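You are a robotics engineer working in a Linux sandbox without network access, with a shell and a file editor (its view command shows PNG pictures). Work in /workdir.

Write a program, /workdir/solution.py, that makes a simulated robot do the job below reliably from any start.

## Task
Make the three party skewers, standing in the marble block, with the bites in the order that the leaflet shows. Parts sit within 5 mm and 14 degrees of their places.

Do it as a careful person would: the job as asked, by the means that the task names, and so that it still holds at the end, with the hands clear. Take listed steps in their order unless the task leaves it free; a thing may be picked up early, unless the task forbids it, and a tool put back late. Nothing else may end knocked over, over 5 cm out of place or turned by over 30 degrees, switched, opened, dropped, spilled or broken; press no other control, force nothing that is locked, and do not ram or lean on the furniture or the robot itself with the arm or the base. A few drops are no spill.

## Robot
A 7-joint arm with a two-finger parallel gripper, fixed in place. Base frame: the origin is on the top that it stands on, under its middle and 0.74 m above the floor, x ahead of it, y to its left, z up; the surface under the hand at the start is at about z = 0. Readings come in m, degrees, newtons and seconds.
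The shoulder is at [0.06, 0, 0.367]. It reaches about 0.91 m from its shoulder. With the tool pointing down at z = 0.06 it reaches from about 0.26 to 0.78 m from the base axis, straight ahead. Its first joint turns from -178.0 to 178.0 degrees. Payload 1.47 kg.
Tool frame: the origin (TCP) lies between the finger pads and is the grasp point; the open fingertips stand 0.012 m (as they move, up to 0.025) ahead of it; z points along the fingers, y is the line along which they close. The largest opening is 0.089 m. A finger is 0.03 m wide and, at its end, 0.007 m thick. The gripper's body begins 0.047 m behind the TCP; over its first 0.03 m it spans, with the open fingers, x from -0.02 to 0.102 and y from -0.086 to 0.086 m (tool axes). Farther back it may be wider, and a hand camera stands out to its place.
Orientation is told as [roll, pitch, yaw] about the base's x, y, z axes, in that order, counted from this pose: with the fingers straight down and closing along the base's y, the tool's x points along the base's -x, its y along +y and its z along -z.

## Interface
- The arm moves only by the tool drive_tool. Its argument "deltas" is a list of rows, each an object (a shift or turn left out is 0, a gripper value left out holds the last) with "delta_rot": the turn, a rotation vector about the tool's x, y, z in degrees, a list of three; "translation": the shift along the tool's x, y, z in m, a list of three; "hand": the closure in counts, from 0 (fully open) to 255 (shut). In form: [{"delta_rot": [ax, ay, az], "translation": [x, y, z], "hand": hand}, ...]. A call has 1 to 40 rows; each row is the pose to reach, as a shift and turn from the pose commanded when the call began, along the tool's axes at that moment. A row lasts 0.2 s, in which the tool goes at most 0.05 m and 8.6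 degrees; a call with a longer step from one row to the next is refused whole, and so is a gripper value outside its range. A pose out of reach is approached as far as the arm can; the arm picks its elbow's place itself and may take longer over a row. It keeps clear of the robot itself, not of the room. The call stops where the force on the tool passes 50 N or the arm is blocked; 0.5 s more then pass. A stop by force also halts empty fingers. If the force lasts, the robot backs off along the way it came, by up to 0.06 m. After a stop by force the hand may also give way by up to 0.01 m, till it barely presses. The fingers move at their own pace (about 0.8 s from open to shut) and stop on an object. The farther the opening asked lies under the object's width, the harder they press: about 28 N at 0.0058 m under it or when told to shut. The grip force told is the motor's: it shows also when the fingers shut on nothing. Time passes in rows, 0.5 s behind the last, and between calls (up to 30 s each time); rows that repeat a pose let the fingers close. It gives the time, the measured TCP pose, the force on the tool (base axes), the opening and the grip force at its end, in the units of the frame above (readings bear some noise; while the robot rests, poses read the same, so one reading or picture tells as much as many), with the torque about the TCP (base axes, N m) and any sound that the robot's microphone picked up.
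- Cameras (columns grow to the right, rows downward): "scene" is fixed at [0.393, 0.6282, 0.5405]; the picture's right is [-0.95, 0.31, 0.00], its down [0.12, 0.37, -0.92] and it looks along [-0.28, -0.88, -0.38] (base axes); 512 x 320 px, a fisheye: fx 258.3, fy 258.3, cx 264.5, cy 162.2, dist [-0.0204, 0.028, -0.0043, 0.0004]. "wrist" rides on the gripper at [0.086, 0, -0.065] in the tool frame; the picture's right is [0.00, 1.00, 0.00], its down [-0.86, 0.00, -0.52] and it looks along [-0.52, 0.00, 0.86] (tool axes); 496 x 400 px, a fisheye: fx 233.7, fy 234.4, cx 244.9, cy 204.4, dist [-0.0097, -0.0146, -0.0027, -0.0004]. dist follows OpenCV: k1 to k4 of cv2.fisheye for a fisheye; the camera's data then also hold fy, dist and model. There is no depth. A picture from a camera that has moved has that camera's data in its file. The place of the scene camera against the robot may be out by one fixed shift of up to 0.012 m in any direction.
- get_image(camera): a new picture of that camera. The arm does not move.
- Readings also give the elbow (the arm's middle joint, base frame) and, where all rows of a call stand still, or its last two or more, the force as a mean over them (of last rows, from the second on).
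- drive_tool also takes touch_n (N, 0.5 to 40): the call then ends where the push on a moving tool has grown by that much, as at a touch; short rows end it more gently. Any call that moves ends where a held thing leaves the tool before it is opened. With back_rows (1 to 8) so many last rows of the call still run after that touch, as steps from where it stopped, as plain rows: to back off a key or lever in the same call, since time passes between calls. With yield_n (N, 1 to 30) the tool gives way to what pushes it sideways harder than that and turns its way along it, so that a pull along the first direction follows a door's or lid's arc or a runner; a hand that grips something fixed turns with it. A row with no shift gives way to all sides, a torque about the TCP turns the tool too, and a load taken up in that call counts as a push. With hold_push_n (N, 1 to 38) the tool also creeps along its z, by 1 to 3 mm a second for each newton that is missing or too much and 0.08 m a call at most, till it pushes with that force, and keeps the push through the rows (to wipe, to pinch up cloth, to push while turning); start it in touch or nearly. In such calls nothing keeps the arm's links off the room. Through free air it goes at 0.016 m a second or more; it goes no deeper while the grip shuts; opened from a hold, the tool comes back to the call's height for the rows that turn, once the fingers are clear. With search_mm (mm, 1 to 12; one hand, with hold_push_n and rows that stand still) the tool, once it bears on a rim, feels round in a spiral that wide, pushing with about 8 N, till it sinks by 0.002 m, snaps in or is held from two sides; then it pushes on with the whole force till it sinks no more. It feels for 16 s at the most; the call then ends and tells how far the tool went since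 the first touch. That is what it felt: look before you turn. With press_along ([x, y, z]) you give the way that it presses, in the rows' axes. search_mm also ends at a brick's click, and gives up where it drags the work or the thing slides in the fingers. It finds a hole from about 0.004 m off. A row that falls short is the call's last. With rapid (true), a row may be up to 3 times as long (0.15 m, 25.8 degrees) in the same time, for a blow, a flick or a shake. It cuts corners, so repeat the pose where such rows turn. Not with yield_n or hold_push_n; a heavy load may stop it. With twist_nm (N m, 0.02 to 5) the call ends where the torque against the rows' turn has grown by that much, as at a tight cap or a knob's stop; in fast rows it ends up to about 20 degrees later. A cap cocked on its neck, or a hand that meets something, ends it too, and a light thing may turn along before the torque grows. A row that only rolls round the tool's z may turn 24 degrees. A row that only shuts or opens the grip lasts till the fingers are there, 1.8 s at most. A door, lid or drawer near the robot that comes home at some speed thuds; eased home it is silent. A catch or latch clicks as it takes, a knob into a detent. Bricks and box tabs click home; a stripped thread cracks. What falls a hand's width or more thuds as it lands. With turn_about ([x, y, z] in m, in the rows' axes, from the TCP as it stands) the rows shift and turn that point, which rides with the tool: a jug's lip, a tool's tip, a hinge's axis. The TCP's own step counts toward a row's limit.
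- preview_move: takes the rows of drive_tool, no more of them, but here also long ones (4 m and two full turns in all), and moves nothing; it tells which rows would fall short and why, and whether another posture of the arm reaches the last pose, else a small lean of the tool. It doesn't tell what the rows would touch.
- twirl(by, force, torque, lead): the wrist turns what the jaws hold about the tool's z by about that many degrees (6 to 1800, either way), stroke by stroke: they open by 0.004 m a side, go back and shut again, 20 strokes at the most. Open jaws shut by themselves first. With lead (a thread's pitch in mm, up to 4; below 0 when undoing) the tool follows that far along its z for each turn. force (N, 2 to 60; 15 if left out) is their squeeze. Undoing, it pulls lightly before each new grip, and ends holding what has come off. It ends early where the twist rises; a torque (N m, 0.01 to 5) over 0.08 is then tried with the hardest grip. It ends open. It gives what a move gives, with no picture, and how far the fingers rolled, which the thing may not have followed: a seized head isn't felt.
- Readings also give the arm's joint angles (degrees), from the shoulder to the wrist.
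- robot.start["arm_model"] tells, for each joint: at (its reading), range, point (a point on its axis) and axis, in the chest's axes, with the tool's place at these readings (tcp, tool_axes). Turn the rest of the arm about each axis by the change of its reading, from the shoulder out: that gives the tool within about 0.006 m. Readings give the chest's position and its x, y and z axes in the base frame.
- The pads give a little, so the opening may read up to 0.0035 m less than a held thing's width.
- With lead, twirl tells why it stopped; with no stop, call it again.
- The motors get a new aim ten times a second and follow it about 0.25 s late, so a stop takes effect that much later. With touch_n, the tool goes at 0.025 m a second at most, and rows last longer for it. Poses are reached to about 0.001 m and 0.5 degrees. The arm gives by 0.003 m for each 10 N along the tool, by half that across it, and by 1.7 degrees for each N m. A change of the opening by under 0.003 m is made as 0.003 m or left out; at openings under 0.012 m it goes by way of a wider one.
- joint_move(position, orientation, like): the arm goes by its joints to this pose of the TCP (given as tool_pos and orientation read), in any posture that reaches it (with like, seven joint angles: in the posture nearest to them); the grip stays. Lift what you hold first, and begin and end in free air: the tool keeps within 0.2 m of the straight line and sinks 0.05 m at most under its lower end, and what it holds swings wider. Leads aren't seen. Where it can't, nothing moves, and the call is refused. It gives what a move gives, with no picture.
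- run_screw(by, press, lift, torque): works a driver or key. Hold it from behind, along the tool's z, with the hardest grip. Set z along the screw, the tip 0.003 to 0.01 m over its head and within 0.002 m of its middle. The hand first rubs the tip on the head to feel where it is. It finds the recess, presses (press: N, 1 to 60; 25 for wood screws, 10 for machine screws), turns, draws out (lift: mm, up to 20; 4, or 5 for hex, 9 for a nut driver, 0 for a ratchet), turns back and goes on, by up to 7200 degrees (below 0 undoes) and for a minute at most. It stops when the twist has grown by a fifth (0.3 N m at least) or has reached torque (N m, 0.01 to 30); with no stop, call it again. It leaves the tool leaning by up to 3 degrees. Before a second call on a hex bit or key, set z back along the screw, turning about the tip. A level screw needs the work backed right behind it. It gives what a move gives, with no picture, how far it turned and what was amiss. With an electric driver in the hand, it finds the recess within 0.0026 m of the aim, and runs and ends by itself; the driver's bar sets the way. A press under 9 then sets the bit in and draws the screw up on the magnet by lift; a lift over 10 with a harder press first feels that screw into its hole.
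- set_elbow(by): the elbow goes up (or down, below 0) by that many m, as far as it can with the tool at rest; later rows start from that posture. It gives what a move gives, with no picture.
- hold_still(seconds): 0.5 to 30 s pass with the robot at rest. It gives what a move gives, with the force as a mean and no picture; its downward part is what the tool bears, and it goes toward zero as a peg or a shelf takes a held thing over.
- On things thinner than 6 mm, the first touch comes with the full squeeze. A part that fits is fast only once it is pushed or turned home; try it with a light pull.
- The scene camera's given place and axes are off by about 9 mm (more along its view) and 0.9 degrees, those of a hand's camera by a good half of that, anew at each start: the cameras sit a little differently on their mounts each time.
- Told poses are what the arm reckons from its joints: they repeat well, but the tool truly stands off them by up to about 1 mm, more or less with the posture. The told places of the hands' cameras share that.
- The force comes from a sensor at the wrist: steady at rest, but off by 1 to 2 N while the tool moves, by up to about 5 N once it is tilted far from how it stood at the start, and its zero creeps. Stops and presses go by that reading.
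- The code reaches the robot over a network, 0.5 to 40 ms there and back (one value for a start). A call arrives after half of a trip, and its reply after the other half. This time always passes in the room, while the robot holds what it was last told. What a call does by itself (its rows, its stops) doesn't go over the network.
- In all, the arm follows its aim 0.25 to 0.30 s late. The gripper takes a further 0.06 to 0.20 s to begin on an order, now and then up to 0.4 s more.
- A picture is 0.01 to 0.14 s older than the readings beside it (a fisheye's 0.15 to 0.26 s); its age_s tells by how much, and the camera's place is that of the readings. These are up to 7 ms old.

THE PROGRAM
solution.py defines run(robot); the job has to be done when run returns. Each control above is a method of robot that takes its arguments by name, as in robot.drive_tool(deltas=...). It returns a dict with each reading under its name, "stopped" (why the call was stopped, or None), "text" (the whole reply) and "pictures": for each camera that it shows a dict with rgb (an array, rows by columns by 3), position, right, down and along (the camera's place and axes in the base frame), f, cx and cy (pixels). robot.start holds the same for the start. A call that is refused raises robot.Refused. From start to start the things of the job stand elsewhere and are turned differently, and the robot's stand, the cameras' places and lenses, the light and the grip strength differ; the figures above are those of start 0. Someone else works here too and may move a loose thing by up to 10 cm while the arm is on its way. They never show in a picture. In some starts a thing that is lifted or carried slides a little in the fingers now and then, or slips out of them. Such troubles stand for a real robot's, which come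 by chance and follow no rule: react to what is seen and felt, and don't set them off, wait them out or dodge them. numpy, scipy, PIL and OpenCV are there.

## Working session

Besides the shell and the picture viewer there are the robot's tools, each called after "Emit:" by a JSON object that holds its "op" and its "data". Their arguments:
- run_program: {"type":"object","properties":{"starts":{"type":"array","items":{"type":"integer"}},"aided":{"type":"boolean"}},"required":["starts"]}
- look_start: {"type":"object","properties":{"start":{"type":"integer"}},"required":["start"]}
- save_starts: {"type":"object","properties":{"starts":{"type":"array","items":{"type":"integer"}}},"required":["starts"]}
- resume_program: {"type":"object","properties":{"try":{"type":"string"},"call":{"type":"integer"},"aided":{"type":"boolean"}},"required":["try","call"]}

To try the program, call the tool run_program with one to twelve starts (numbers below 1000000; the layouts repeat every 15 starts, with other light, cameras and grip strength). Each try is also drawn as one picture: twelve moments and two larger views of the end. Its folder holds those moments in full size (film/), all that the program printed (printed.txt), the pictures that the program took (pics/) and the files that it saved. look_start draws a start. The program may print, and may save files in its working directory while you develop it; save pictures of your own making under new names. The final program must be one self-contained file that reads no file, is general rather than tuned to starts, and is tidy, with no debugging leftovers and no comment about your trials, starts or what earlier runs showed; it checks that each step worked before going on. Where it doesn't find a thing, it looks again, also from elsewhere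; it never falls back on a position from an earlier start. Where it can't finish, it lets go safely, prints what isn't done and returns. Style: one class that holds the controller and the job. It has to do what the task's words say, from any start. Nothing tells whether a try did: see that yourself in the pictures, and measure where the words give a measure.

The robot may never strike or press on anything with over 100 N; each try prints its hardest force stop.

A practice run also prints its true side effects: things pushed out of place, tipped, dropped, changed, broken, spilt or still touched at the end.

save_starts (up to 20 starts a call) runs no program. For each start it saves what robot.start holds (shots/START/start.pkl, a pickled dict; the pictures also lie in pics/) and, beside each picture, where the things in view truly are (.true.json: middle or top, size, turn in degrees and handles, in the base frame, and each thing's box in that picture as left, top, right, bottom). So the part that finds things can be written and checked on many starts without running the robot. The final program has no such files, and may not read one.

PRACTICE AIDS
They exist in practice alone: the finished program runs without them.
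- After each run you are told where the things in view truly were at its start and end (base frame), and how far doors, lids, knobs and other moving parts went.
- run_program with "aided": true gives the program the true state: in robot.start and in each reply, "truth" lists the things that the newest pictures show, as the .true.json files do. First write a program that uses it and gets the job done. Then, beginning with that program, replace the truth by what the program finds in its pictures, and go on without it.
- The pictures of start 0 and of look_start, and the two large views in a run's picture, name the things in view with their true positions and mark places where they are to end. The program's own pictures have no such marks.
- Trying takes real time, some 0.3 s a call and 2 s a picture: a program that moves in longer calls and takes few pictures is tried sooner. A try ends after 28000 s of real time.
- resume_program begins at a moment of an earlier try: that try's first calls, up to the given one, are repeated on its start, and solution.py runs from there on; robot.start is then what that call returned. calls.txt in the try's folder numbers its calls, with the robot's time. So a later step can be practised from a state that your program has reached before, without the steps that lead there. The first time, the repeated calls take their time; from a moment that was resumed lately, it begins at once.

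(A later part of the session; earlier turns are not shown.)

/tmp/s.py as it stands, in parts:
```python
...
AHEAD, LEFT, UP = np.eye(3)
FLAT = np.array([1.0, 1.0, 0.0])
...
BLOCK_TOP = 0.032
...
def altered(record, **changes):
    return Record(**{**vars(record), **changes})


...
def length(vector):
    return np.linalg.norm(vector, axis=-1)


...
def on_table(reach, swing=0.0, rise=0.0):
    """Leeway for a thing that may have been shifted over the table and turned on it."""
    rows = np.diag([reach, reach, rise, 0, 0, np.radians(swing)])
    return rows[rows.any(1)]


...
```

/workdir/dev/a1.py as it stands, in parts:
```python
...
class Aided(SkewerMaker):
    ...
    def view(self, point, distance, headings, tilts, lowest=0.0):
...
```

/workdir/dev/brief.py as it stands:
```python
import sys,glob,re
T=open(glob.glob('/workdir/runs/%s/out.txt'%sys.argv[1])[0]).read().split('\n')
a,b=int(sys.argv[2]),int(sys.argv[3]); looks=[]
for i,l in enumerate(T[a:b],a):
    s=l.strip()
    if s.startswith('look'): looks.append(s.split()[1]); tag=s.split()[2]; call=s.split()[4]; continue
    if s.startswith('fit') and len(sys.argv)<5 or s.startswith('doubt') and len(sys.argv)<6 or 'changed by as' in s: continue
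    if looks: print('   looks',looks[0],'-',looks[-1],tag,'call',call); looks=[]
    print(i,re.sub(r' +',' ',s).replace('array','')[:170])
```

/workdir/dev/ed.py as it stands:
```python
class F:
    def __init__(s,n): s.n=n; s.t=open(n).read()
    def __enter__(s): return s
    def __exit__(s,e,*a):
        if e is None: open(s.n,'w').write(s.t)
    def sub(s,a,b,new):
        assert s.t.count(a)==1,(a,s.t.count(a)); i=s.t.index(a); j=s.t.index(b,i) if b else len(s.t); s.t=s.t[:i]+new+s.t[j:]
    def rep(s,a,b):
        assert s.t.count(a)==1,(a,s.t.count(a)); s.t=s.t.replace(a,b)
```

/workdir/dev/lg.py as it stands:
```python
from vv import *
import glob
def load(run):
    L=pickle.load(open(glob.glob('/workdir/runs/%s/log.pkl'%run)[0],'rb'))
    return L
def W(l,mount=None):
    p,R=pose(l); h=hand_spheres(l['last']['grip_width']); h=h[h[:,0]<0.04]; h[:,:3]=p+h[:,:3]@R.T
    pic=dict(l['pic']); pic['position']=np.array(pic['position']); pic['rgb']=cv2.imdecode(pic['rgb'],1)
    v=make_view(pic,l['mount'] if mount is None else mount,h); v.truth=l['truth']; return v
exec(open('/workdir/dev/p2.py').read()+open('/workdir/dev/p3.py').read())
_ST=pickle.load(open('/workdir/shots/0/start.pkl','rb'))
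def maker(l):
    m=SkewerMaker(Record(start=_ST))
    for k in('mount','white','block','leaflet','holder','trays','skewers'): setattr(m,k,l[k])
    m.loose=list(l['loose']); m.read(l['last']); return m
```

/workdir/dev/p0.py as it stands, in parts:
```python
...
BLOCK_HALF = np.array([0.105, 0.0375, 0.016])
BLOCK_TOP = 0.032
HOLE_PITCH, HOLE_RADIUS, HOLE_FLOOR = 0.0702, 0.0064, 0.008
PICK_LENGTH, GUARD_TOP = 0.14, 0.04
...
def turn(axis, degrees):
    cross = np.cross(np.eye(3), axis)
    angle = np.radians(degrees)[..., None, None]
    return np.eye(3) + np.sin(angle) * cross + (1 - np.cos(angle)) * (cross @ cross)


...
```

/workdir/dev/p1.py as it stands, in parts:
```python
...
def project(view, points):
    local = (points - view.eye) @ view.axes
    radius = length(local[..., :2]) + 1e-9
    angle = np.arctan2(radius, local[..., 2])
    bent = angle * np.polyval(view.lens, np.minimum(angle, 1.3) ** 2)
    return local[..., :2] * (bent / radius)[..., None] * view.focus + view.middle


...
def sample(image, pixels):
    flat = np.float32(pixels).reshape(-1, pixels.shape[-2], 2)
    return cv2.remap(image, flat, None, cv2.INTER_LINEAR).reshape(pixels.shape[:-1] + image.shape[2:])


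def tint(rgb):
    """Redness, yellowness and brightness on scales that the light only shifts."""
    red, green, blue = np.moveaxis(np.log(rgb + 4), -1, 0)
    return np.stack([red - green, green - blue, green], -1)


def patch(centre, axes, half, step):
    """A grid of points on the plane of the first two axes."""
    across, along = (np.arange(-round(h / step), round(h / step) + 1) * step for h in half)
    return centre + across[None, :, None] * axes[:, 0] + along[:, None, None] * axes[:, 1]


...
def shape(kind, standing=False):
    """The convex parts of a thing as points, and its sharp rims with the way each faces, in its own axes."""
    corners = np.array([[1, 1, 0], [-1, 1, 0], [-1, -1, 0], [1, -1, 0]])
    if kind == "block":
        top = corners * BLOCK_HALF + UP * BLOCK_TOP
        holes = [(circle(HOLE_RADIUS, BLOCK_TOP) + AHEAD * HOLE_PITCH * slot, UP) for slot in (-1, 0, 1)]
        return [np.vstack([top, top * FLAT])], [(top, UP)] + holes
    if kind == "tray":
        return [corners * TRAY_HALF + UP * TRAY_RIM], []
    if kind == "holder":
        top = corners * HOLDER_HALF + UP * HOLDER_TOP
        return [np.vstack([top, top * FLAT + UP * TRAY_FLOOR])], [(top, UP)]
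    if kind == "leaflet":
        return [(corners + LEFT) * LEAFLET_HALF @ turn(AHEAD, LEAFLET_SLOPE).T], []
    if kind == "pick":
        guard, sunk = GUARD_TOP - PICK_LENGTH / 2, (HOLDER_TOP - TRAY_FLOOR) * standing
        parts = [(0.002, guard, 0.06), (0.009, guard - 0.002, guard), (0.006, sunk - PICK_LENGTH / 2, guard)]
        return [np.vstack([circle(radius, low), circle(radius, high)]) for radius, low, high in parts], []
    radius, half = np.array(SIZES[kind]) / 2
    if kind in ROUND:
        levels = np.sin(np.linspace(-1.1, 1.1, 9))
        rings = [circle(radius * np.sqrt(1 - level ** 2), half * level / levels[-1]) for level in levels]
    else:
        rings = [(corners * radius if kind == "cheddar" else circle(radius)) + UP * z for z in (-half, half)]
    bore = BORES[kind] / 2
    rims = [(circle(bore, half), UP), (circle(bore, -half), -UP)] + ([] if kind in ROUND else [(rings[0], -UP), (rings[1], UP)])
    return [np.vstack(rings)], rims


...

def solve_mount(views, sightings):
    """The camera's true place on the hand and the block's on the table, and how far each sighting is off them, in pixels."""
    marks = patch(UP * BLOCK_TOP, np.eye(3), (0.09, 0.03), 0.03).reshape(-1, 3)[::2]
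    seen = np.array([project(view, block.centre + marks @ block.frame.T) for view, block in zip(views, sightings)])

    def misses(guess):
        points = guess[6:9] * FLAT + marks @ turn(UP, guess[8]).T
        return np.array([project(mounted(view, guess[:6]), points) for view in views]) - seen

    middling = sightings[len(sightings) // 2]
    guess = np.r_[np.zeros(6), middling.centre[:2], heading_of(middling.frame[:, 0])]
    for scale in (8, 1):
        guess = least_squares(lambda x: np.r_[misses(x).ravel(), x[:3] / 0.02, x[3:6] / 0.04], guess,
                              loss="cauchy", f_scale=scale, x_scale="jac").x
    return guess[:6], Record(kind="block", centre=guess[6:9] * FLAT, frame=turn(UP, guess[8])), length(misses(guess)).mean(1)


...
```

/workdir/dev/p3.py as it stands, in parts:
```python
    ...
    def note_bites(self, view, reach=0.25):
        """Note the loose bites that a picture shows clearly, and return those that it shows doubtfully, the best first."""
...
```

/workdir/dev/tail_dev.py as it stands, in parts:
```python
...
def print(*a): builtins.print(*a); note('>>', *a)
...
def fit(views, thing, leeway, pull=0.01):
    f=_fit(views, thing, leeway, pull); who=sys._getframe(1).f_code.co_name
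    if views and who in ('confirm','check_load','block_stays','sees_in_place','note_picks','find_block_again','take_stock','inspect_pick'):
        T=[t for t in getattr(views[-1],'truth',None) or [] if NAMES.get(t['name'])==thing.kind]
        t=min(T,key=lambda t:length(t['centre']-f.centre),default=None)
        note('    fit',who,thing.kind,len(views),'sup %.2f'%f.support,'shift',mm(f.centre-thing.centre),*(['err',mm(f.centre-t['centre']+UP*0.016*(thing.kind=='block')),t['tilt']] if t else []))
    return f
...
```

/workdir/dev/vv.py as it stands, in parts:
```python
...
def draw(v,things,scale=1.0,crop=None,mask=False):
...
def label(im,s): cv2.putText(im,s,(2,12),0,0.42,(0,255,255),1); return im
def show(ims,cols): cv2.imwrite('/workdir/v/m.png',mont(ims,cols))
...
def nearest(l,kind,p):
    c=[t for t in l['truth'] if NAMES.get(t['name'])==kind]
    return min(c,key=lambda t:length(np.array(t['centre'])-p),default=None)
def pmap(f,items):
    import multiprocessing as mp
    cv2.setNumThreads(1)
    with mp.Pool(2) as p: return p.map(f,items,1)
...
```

View /workdir/runs/024_start201/film.png

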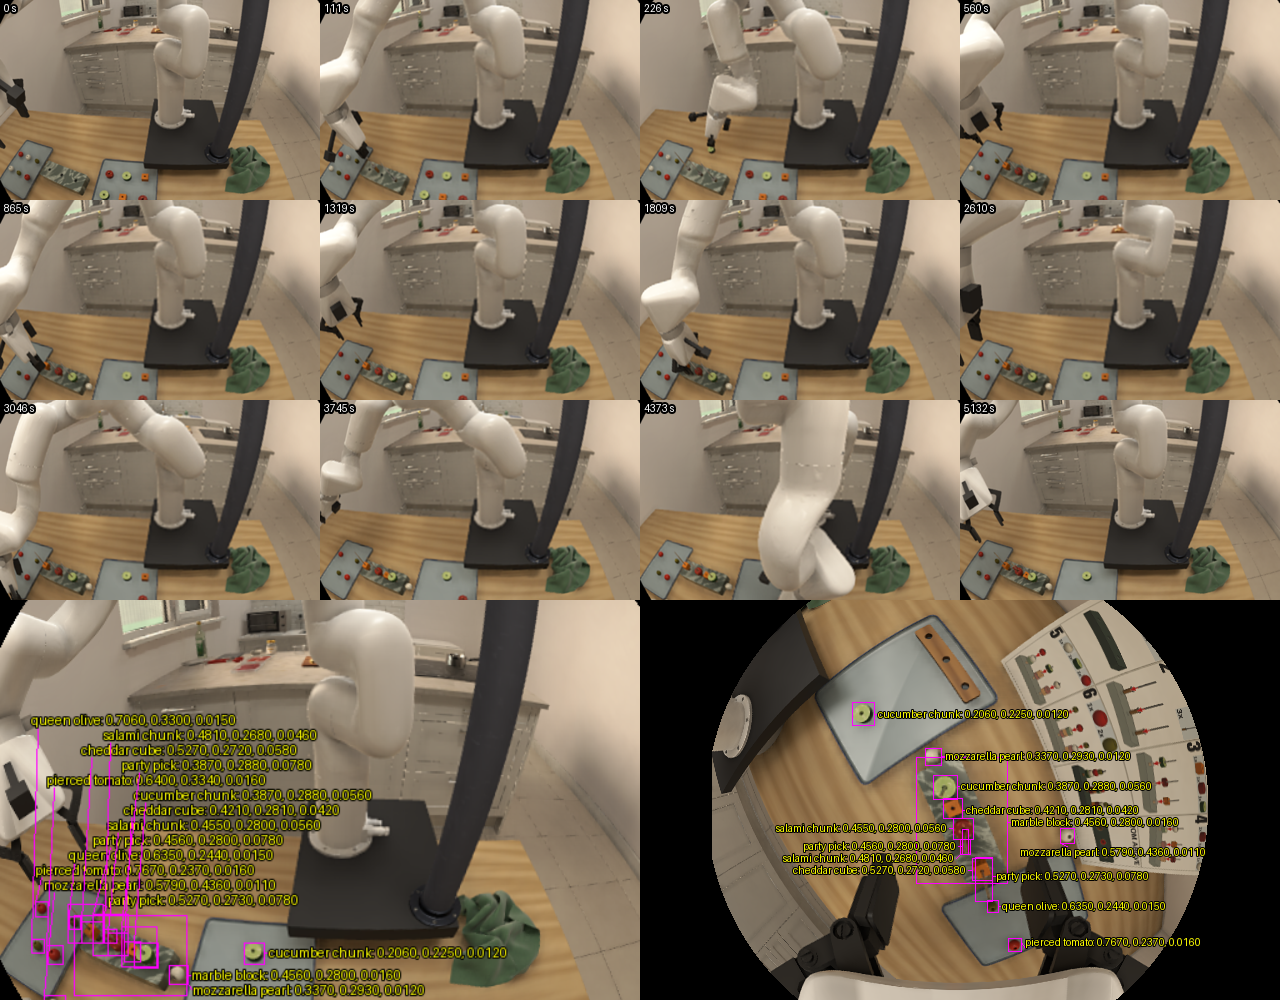

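```bash
cd /workdir/runs; python ../dev/brief.py 024_start201 276 298 f | cut -c1-150; echo ...;  python ../dev/brief.py 024_start201 413 450 f | cut -c1-150
```

```text
276 STEP mozzarella 0 1
   looks 82 - 82 sees_in_place call 359
278 fit block_stays block 1 sup 0.47 shift [-0.6 -0.6 0. ] err [-1.2 -1.2 0. ] 0
279 fit sees_in_place mozzarella 1 sup 0.18 shift [-1.5 -3.9 -3.7] err [-194.9 -152.7 60.3] 0
   looks 83 - 83 sees_in_place call 363
281 fit block_stays block 1 sup 0.46 shift [ 0.5 -0.1 0. ] err [-0.1 -0.7 0. ] 0
282 fit sees_in_place mozzarella 1 sup 0.26 shift [ 2.8 -3.9 -3.8] err [-190.6 -152.7 60.2] 0
   looks 84 - 84 sees_in_place call 367
284 fit block_stays block 1 sup 0.47 shift [-0.5 -0.3 0. ] err [-1.1 -0.9 0. ] 0
285 fit sees_in_place mozzarella 1 sup 0.22 shift [-3.4 -3.6 -3.4] err [-196.7 -152.4 60.6] 0
   looks 85 - 85 sees_in_place call 370
287 fit block_stays block 1 sup 0.48 shift [-0. -0.7 0. ] err [-0.6 -1.3 0. ] 0
288 fit sees_in_place mozzarella 1 sup 0.22 shift [-3.4 -3.6 -3.4] err [-196.8 -152.4 60.6] 0
289 >> Setback: the mozzarella is not on its seat
290 STEP mozzarella 0 2
   looks 86 - 87 inspect_bite call 380
296 inspected 1 mozzarella [0.5788 0.4352 0.011 ] like 0.63 sup 0.73 lean 0 err [-0.2 -0.8 0. ] 0 shade 0.98
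...
413 inspected 1 mozzarella [0.7708 0.3256 0.015 ] like 0.53 sup 0.60 lean 0 err [-1.2 -1.4 -0. ] 0 shade 0.98
414 plan mozzarella [0.7708 0.3256 0.015 ] (38, 'lean 38', ([-7. , 0. , 19.6]), 7.9)
   looks 126 - 126 take call 533
416 fit confirm mozzarella 2 sup 0.64 shift [0.1 0.3 0. ] err [-1.2 -1. -0. ] 0
417 fit confirm mozzarella 1 sup 0.70 shift [0.1 0.2 0. ] err [-1.1 -0.8 -0. ] 0
   looks 127 - 127 take call 536
419 fit confirm mozzarella 3 sup 0.65 shift [-0.1 0.1 0. ] err [-1.2 -0.9 -0. ] 0
420 fit confirm mozzarella 1 sup 0.68 shift [0. 0.1 0. ] err [-1.2 -0.8 -0. ] 0
421 grip 0.0227 0.0255 6.6
   looks 128 - 128 place call 542
423 fit block_stays block 1 sup 0.30 shift [ 1.6 -0.2 0. ] err [-45.1 4.4 0. ] 0
424 fit check_load mozzarella 1 sup 0.55 shift [-0.1 -0. -5.6] err [-0.2 1. -5.8] 0
   looks 129 - 129 place call 546
426 fit block_stays block 1 sup 0.29 shift [-2.3 1. 0. ] err [-49. 5.6 0. ] 0
427 fit check_load mozzarella 1 sup 0.61 shift [-0.1 -0. 0.2] err [-0.9 1.3 -5.7] 0
   looks 130 - 130 sees_in_place call 552
429 fit block_stays block 1 sup 0.27 shift [ 1.3 -0.3 0. ] err [-45.4 4.3 0. ] 0
   looks 131 - 133 find_block_again call 563
433 fit find_block_again block 3 sup 0.40 shift [-4.8 1.4 0. ] err [-22.2 1.5 0. ] 0
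   looks 134 - 134 sees_in_place call 567
435 fit block_stays block 1 sup 0.36 shift [-0.7 0.2 0. ] err [-22.9 1.7 0. ] 0
436 fit sees_in_place mozzarella 1 sup 0.13 shift [-2.7 1.3 2. ] err [24.4 -2.5 65. ] 103
   looks 135 - 135 sees_in_place call 571
438 fit block_stays block 1 sup 0.35 shift [-1.6 1.2 0. ] err [-23.8 2.7 0. ] 0
439 fit sees_in_place mozzarella 1 sup 0.09 shift [-1.6 2. -2.2] err [25.5 -1.8 60.8] 103
   looks 136 - 136 sees_in_place call 574
441 fit block_stays block 1 sup 0.36 shift [2.2 0.6 0. ] err [-19.9 2.1 0. ] 0
442 fit sees_in_place mozzarella 1 sup 0.18 shift [ 1.1 2.5 -1.1] err [28.2 -1.3 61.9] 103
443 >> Setback: the mozzarella is not on its seat
444 STEP mozzarella 0 5
   looks 137 - 137 inspect_bite call 580
446 new cheddar [0.5248 0.2708 0.042 ] like 0.64 sup 0.68 lean 0 err [ -0.2 -1.2 -16. ] 0
   looks 138 - 139 inspect_bite call 589
449 inspected None salami [0.462 0.2791 0.04 ] like 0.43 sup 0.51 lean 0 err [ 5. 0.1 -16. ] 0
```

```bash
cd /workdir/dev; cat > t1.py <<'E'
from lg import *
ims=[]
for run,ks,kind in(('024_start201',[86,87,88],'mozzarella'),('024_start208',[410,411,412],'cheddar'),('024_start208',[536,537,538,539],'mozzarella')):
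    L=load(run); m=maker(L[ks[-1]]); views=[W(L[k]) for k in ks]
    p=m.loose[-1]; print(p.kind,p.centre,p.frame[:,2],p.floor,'rel leaflet',1000*(p.centre-m.leaflet.centre)@m.leaflet.frame)
    ims+=[draw(v,[p],2.0,200) for v in views]
show(ims,5)
E
python t1.py
```

```text
mozzarella [0.58 0.44 0.01] [0. 0. 1.] 0.0 rel leaflet [128.35 -15.82   7.1 ]
cheddar [0.45 0.38 0.01] [0. 0. 1.] 0.0 rel leaflet [-49.31 -12.16   5.06]
mozzarella [0.46 0.14 0.01] [ 1.   -0.05  0.  ] 0.0 rel leaflet [190.52 -12.99   9.06]
```

View /workdir/v/m.png

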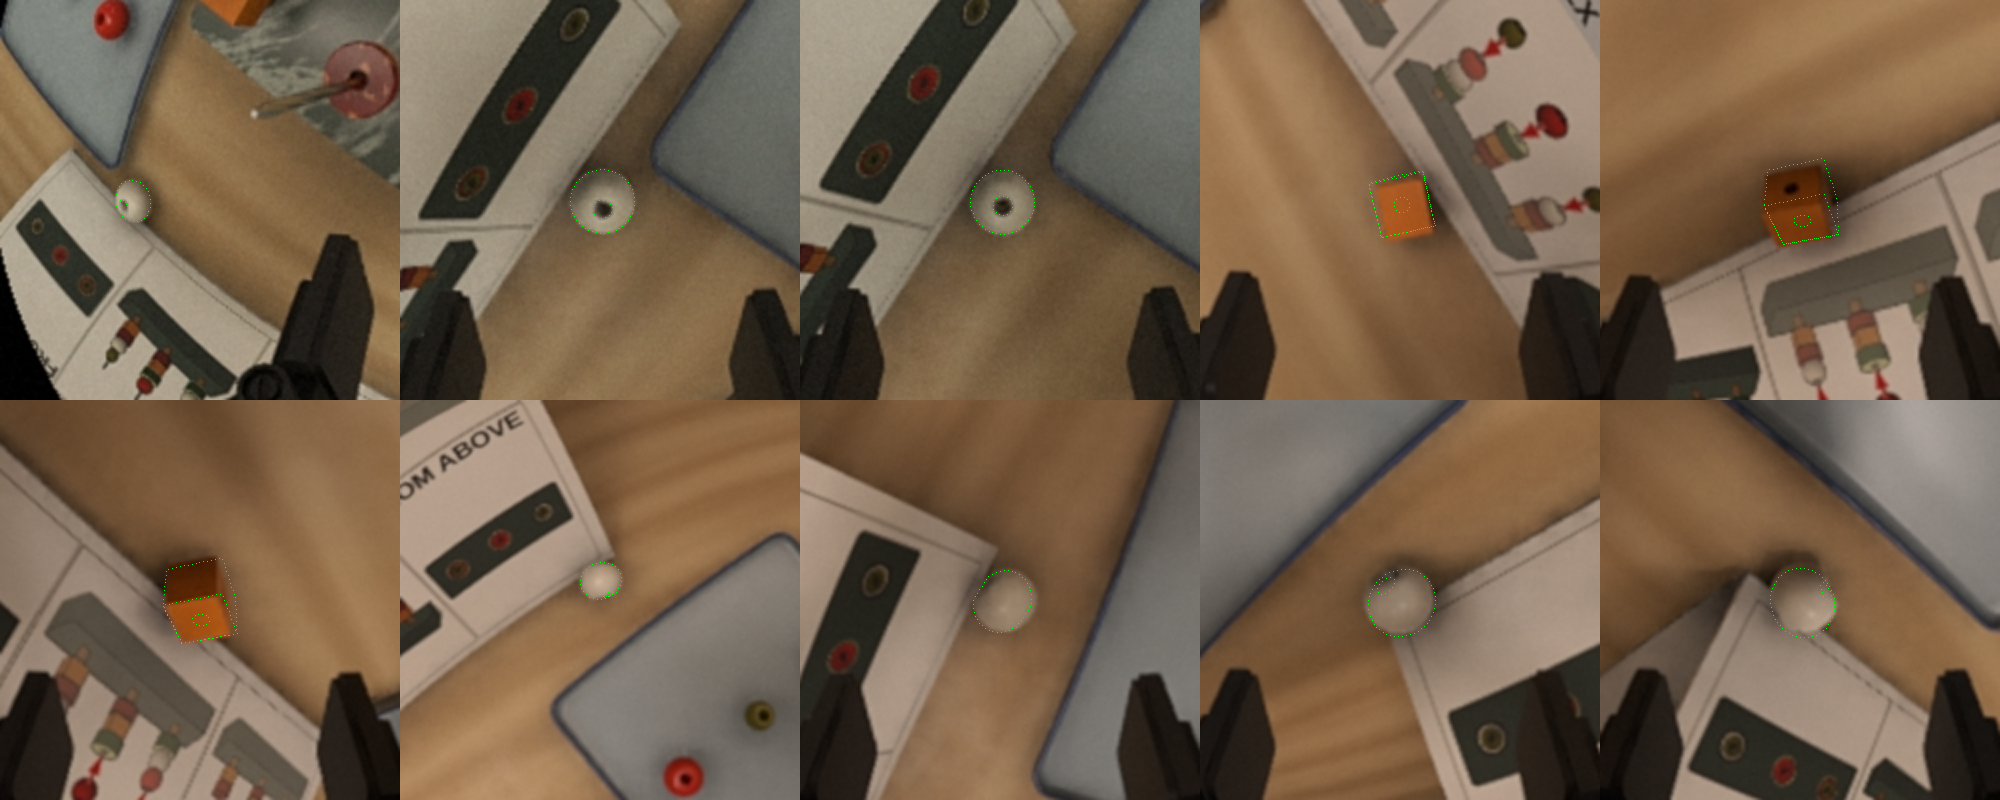

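```bash
cd /workdir/dev; cat > t1.py <<'E'
from lg import *
ims=[]
for run in('024_start208','024_start201'):
  L=load(run); ks=[k for k,l in enumerate(L) if l['tag']=='sightings'][::7]
  for k in ks[:26]:
    m=maker(L[k]); v=W(L[k]); n=len(m.loose)
    d=m.note_bites(v)
    for b in m.loose[n:]+d[:2]:
        t=nearest(L[k],b.kind,b.centre); ok=t and length((t['centre']-b.centre)*FLAT)<0.012
        if not ok and b.likeness>0.3: ims.append(label(draw(v,[b],2.0,80),'%s %.2f %.2f'%(b.kind[:4],b.likeness,b.support)))
print(len(ims)); show(ims[:60],12)
E
time python t1.py
```

```text
54
real	2m19.492s
user	4m7.411s
sys	0m0.703s
```

View /workdir/v/m.png

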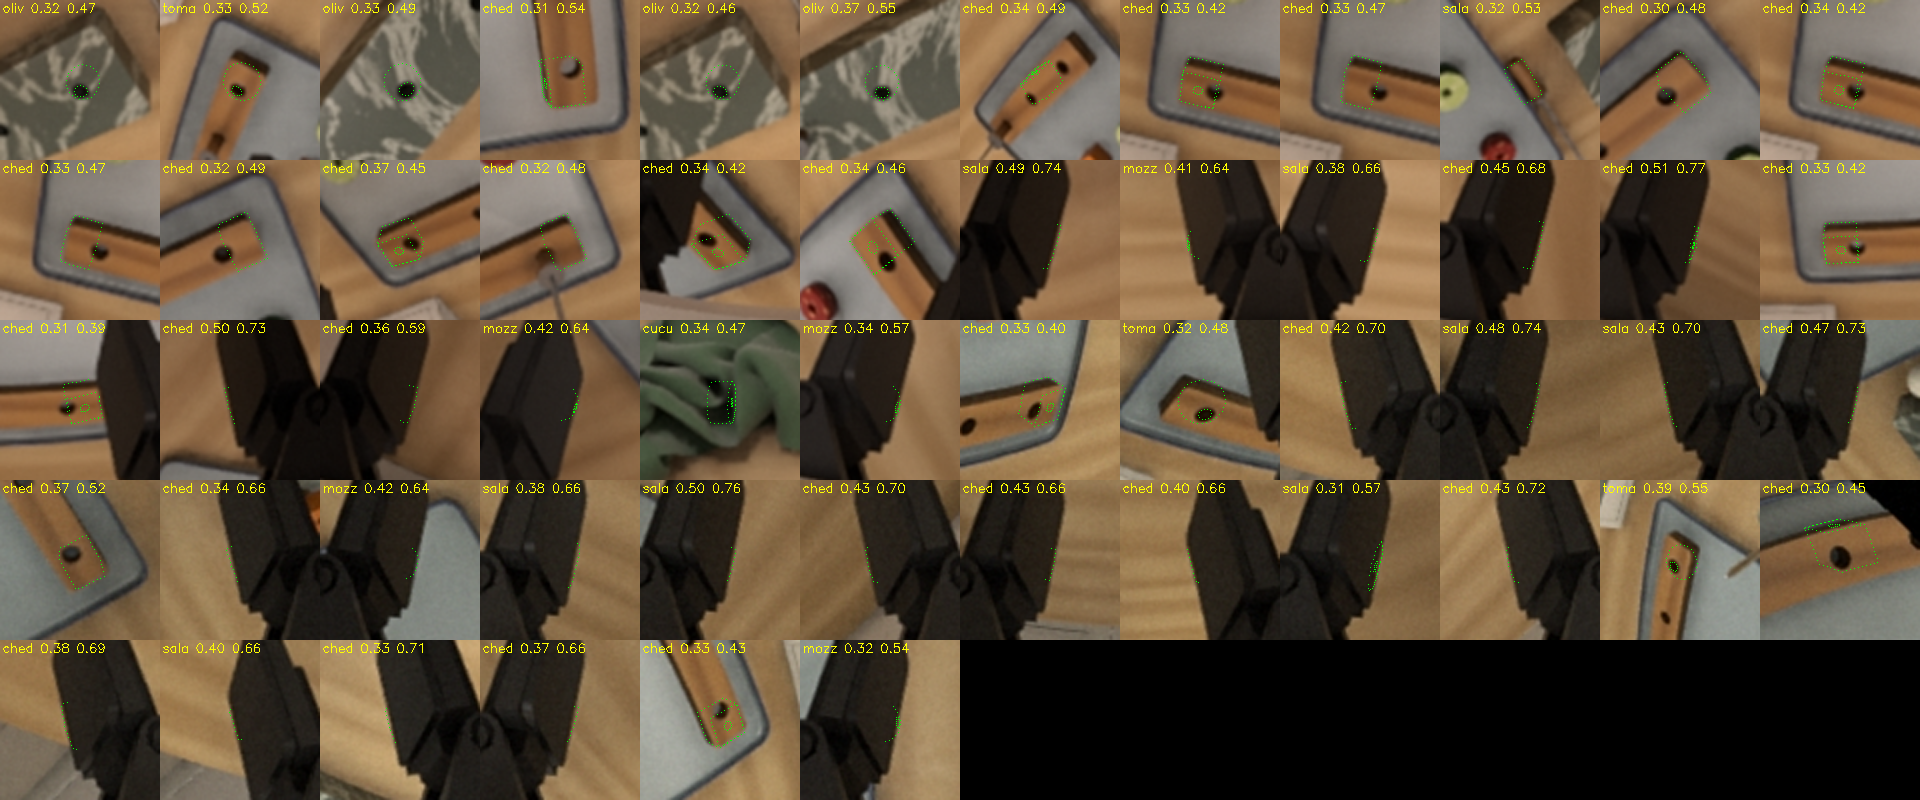

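```bash
cd /workdir/dev; ls ../runs | tail -32 | tr '\n' ' '; cat > t2.py <<'E'
from lg import *
import sys
def job(run):
    L=load(run); out=[]
    for k,l in enumerate(L):
        if l['tag'] in('place','sees_in_place') and k%2==0:
            T=[t for t in l['truth'] or [] if t['name']=='marble block']
            if not T or length((T[0]['centre']-l['block'].centre)*FLAT)>0.004: continue
            v=W(l); b=l['block']
            s=[fit([v],altered(b,centre=b.centre+b.frame[:,0]*d),on_table(0.008,3),pull=0.06).support for d in (0,-0.02,0.02,-0.035,0.035,-0.07,0.07,-0.095,0.095)]
            out.append((s[0],max(s[1:]),sum(map(len,l['skewers'])),run,k,l['tag']))
    return out
runs=[r.split('/')[-1] for r in sorted(glob.glob('/workdir/runs/021*'))]
R=sum(pmap(job,runs),[]); pickle.dump(R,open('/tmp/R.p','wb'))
a=np.array([r[:3] for r in R],float); print(len(a))
print('true',np.percentile(a[:,0],[0,1,5,25,50,95])); print('shifted',np.percentile(a[:,1],[5,25,50,75,95,100])); print('diff',np.percentile(a[:,0]-a[:,1],[0,1,5,25,50]))
for r in sorted(R,key=lambda r:r[0]-r[1])[:8]: print(r)
E
time python t2.py
```

```text
017_start111 017_start112 017_start114 017_start116 017_start118 017_start119 018_start0 018_start4 019_start1 019_start13 019_start21 019_start7 020_start2 020_start3 021_start200 021_start201 021_start202 021_start203 021_start204 021_start205 021_start206 021_start207 021_start208 021_start209 021_start210 021_start211 022_start211 023_start202 023_start208 023_start211 024_start201 024_start208 222
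true [0.35 0.36 0.39 0.42 0.47 0.6 ]
shifted [0.31 0.35 0.37 0.4  0.44 0.5 ]
diff [-0.03 -0.01 -0.    0.05  0.1 ]
(np.float32(0.43766445), np.float32(0.47018924), 12, '021_start211', 96, 'place')
(np.float32(0.40335208), np.float32(0.43306), 5, '021_start208', 46, 'place')
(np.float32(0.4321056), np.float32(0.44733655), 5, '021_start206', 50, 'place')
(np.float32(0.40769038), np.float32(0.42171076), 9, '021_start208', 70, 'place')
(np.float32(0.4221088), np.float32(0.4342209), 7, '021_start202', 194, 'place')
(np.float32(0.4553094), np.float32(0.46651575), 5, '021_start210', 46, 'place')
(np.float32(0.41126707), np.float32(0.42100292), 9, '021_start205', 70, 'place')
(np.float32(0.42903805), np.float32(0.43698978), 6, '021_start200', 52, 'place')
real	1m4.097s
user	2m5.110s
sys	0m1.278s
```

```bash
cd /workdir/dev; python - <<'E'
from ed import F
with F('p1.py') as f:
    f.rep("return [np.vstack([top, top * FLAT])], [(top, UP)] + holes","return [np.vstack([top, top * FLAT])], [(top, UP), (top[::3], UP), (top[1:3], UP)] + holes")
E
time python t2.py; cat > t3.py <<'E'
from lg import *
R=pickle.load(open('/tmp/R.p','rb')); ims=[]
for r in sorted(R,key=lambda r:r[0]-r[1])[:8]:
    l=load(r[3])[r[4]]; v=W(l); ims.append(label(draw(v,[l['block']],1.0),'%.2f %.2f'%r[:2]))
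show(ims,4)
E
python t3.py
```

```text
222
true [0.32 0.33 0.36 0.42 0.47 0.59]
shifted [0.26 0.32 0.36 0.41 0.47 0.5 ]
diff [-0.09 -0.08 -0.03  0.04  0.12]
(np.float32(0.39762715), np.float32(0.48582405), 7, '021_start208', 58, 'place')
(np.float32(0.39129254), np.float32(0.4777282), 9, '021_start205', 70, 'place')
(np.float32(0.37179267), np.float32(0.45374143), 5, '021_start208', 46, 'place')
(np.float32(0.3731617), np.float32(0.4518996), 7, '021_start202', 194, 'place')
(np.float32(0.4072238), np.float32(0.4756097), 9, '021_start208', 70, 'place')
(np.float32(0.3906921), np.float32(0.44672), 12, '021_start205', 88, 'place')
(np.float32(0.41165474), np.float32(0.46561784), 6, '021_start200', 52, 'place')
(np.float32(0.4096355), np.float32(0.45289907), 5, '021_start206', 50, 'place')
real	1m23.240s
user	2m44.132s
sys	0m0.753s
```

View /workdir/v/m.png

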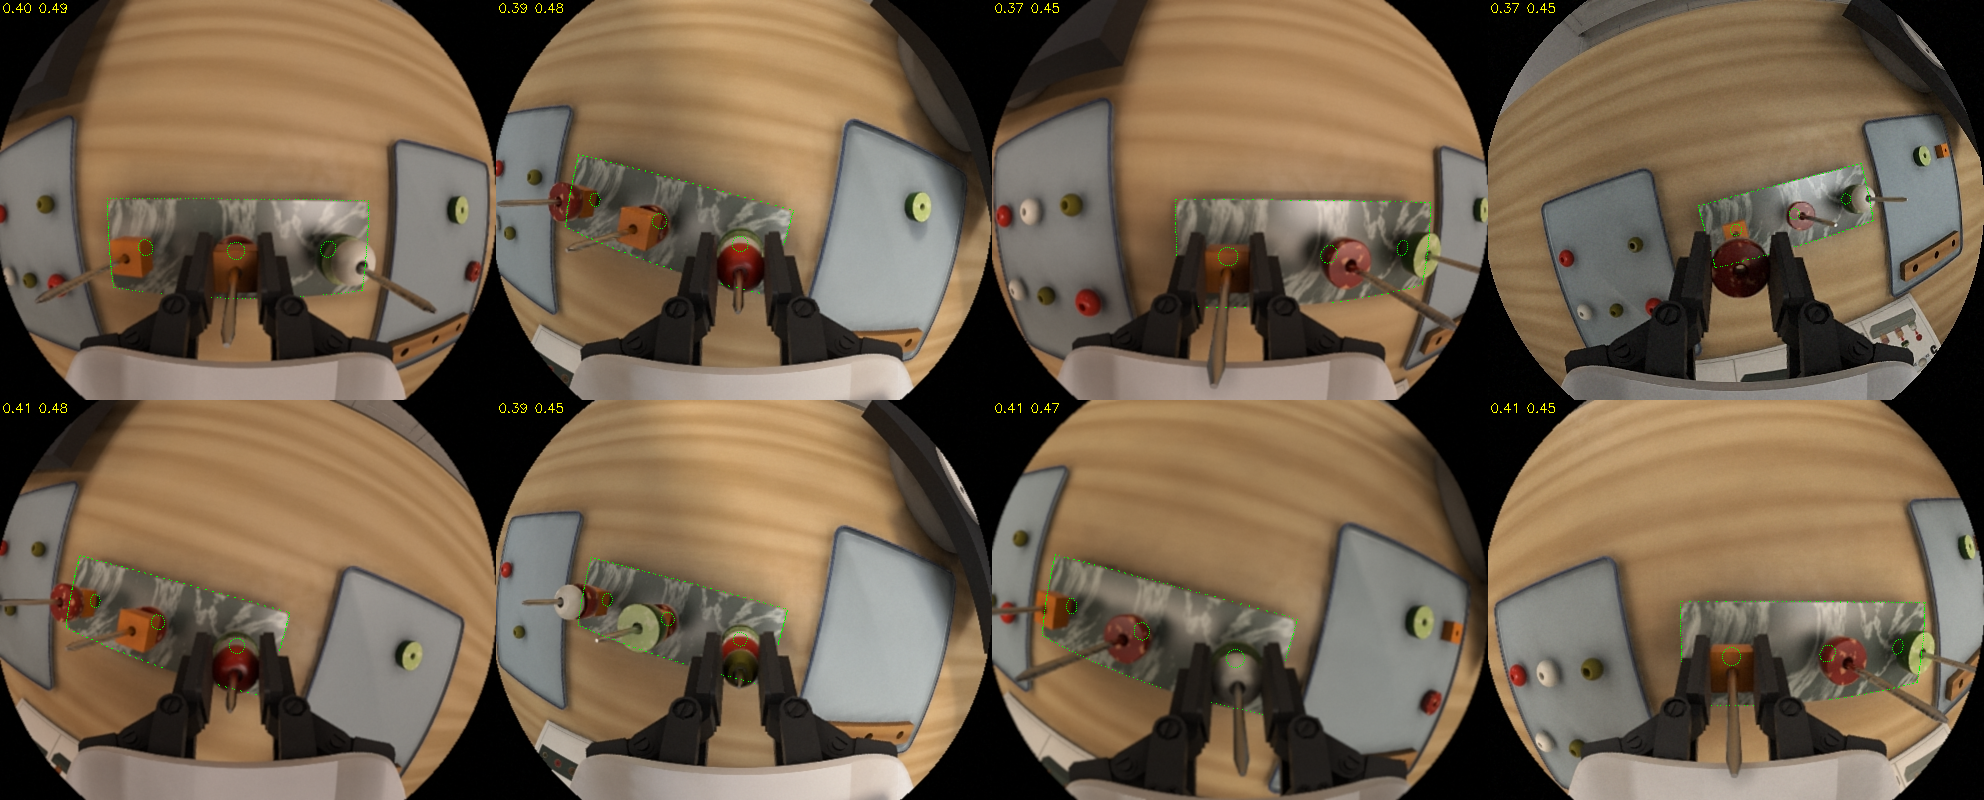

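```bash
cd /workdir/dev; python - <<'E'
from ed import F
with F('p1.py') as f:
    f.rep("[(top, UP), (top[::3], UP), (top[1:3], UP)] + holes","[(top, UP)] + holes")
E
cat > t2.py <<'E'
from lg import *
def bare(view, block, tol):
    top, beside = (project(view, patch(block.centre*FLAT + UP * z, block.frame, half, 0.004)) for z, half in ((BLOCK_TOP, (0.1, 0.032)), (0, (0.1, 0.1))))
    beside=beside[np.r_[0:8,-8:0]]
    table = np.median(tint(sample(view.rgb, beside))[sample(view.free, beside) > 0.5], 0)
    shown=sample(view.free, top) > 0.5
    d=length((tint(sample(view.rgb, top)) - table)[shown][:, :2])
    return [(d<t).mean() for t in tol]
TOL=(0.06,0.09,0.12,0.15)
def job(run):
    L=load(run); out=[]
    for k,l in enumerate(L):
        if l['tag'] in('place','sees_in_place'):
            T=[t for t in l['truth'] or [] if t['name']=='marble block']
            if not T or length((T[0]['centre']-l['block'].centre)*FLAT)>0.004: continue
            v=W(l); b=l['block']
            out.append(([bare(v,altered(b,centre=b.centre+b.frame[:,0]*d),TOL) for d in (0,-0.02,0.02,-0.035,0.035,-0.07,0.07,-0.095,0.095)],run,k))
    return out
runs=[r.split('/')[-1] for r in sorted(glob.glob('/workdir/runs/021*'))]
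R=sum(pmap(job,runs),[]); pickle.dump(R,open('/tmp/R.p','wb'))
a=np.array([r[0] for r in R],float); print(a.shape); np.set_printoptions(precision=3)
for i,t in enumerate(TOL):
    print(t,'true',np.percentile(a[:,0,i],[50,95,99,100]))
    for j in (1,3,5,7): print('   shifted',j,np.percentile(a[:,j:j+2,i],[0,1,5,25,50]))
E
time python t2.py
```

```text
(525, 9, 4)
0.06 true [0.002 0.009 0.017 0.57 ]
   shifted 1 [0.    0.    0.003 0.034 0.06 ]
   shifted 3 [0.    0.    0.003 0.045 0.101]
   shifted 5 [0.    0.001 0.004 0.051 0.113]
   shifted 7 [0.    0.    0.005 0.055 0.116]
0.09 true [0.005 0.016 0.031 0.774]
   shifted 1 [0.    0.005 0.011 0.046 0.074]
   shifted 3 [0.    0.003 0.011 0.063 0.119]
   shifted 5 [0.    0.002 0.012 0.068 0.131]
   shifted 7 [0.    0.001 0.018 0.072 0.134]
0.12 true [0.01  0.031 0.048 0.875]
   shifted 1 [0.    0.009 0.022 0.059 0.081]
   shifted 3 [0.    0.006 0.022 0.078 0.128]
   shifted 5 [0.    0.005 0.028 0.085 0.142]
   shifted 7 [0.    0.006 0.034 0.085 0.143]
0.15 true [0.017 0.053 0.078 0.886]
   shifted 1 [0.001 0.013 0.036 0.07  0.088]
   shifted 3 [0.001 0.01  0.038 0.09  0.14 ]
   shifted 5 [0.    0.009 0.042 0.098 0.155]
   shifted 7 [0.    0.013 0.045 0.098 0.155]
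real	0m33.369s
user	1m2.651s
sys	0m1.494s
```

```bash
cd /workdir/dev; python - <<'E'
from ed import F
with F('p1.py') as f:
    f.rep("def solve_mount(views, sightings):", '''def veins_of(view, block, margin=0.0):
    """The fine pattern of light and dark on the block's top and a margin round it."""
    pixels = project(view, patch(block.centre * FLAT + UP * BLOCK_TOP, block.frame, BLOCK_HALF[:2] + margin, VEIN_STEP))
    light = tint(sample(view.rgb, pixels))[..., 2]
    return np.tanh(12 * (cv2.GaussianBlur(light, (0, 0), 1) - cv2.GaussianBlur(light, (0, 0), 4))) * sample(view.free, pixels)


def match_block(view, block, veins, reach, swing):
    """The block, shifted and turned to where the picture shows its known veins best."""
    guesses = []
    for frame in turn(UP, np.arange(-swing, swing + 1, 2)) @ block.frame:
        scores = cv2.matchTemplate(veins_of(view, altered(block, frame=frame), reach), veins, cv2.TM_CCORR_NORMED)
        down, right = (np.unravel_index(scores.argmax(), scores.shape) - (np.array(scores.shape) - 1) / 2) * VEIN_STEP
        guesses.append(altered(block, centre=block.centre + frame @ [right, down, 0], frame=frame, likeness=scores.max()))
    return max(guesses, key=lambda guess: guess.likeness)


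def solve_mount(views, sightings):''')
with F('p0.py') as f:
    f.rep("BLOCK_TOP = 0.032\n","BLOCK_TOP, VEIN_STEP = 0.032, 0.001\n")
E
cat > t2.py <<'E'
from lg import *
def job(run):
    L=load(run); out=[]; l0=[l for l in L if l['tag']=='take_stock'][0]
    veins=np.median([veins_of(W(l,l0['mount']),l0['block']) for l in L[:10] if l['tag']=='calibrate'],0)
    for k,l in enumerate(L):
        if l['tag'] in('place','sees_in_place','find_block_again'):
            T=[t for t in l['truth'] or [] if t['name']=='marble block']
            if not T or length((T[0]['centre']-l['block'].centre)*FLAT)>0.004: continue
            v=W(l); b=l['block']
            f=match_block(v,b,veins,0.006,0)
            o=[match_block(v,altered(b,centre=b.centre+b.frame@d),veins,0.006,0).likeness for d in ([-.02,0,0],[.03,0,0],[-.07,0,0],[.07,0,0],[0,.02,0],[0,-.075,0],[0,.075,0])]
            w=match_block(v,altered(b,centre=b.centre+[.05,.04,0],frame=turn(UP,7)@b.frame),veins,0.13,30) if k%4==0 else f
            out.append(([f.likeness,length(f.centre-b.centre)*1000,max(o),length(w.centre-b.centre)*1000,w.likeness],run,k))
    return out
runs=[r.split('/')[-1] for r in sorted(glob.glob('/workdir/runs/021*'))]
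R=sum(pmap(job,runs),[]); pickle.dump(R,open('/tmp/R.p','wb'))
a=np.array([r[0] for r in R],float); print(a.shape); np.set_printoptions(precision=3)
print(np.percentile(a,[0,1,5,50,95,99,100],axis=0))
E
time python t2.py
```

```text
(525, 5)
[[0.189 0.    0.054 0.    0.193]
 [0.259 0.    0.065 0.    0.259]
 [0.297 0.    0.072 0.    0.297]
 [0.545 1.    0.103 0.907 0.538]
 [0.839 1.414 0.137 1.414 0.82 ]
 [0.881 1.414 0.15  1.712 0.871]
 [0.893 2.    0.179 2.297 0.892]]
real	1m12.490s
user	2m14.818s
sys	0m2.562s
```

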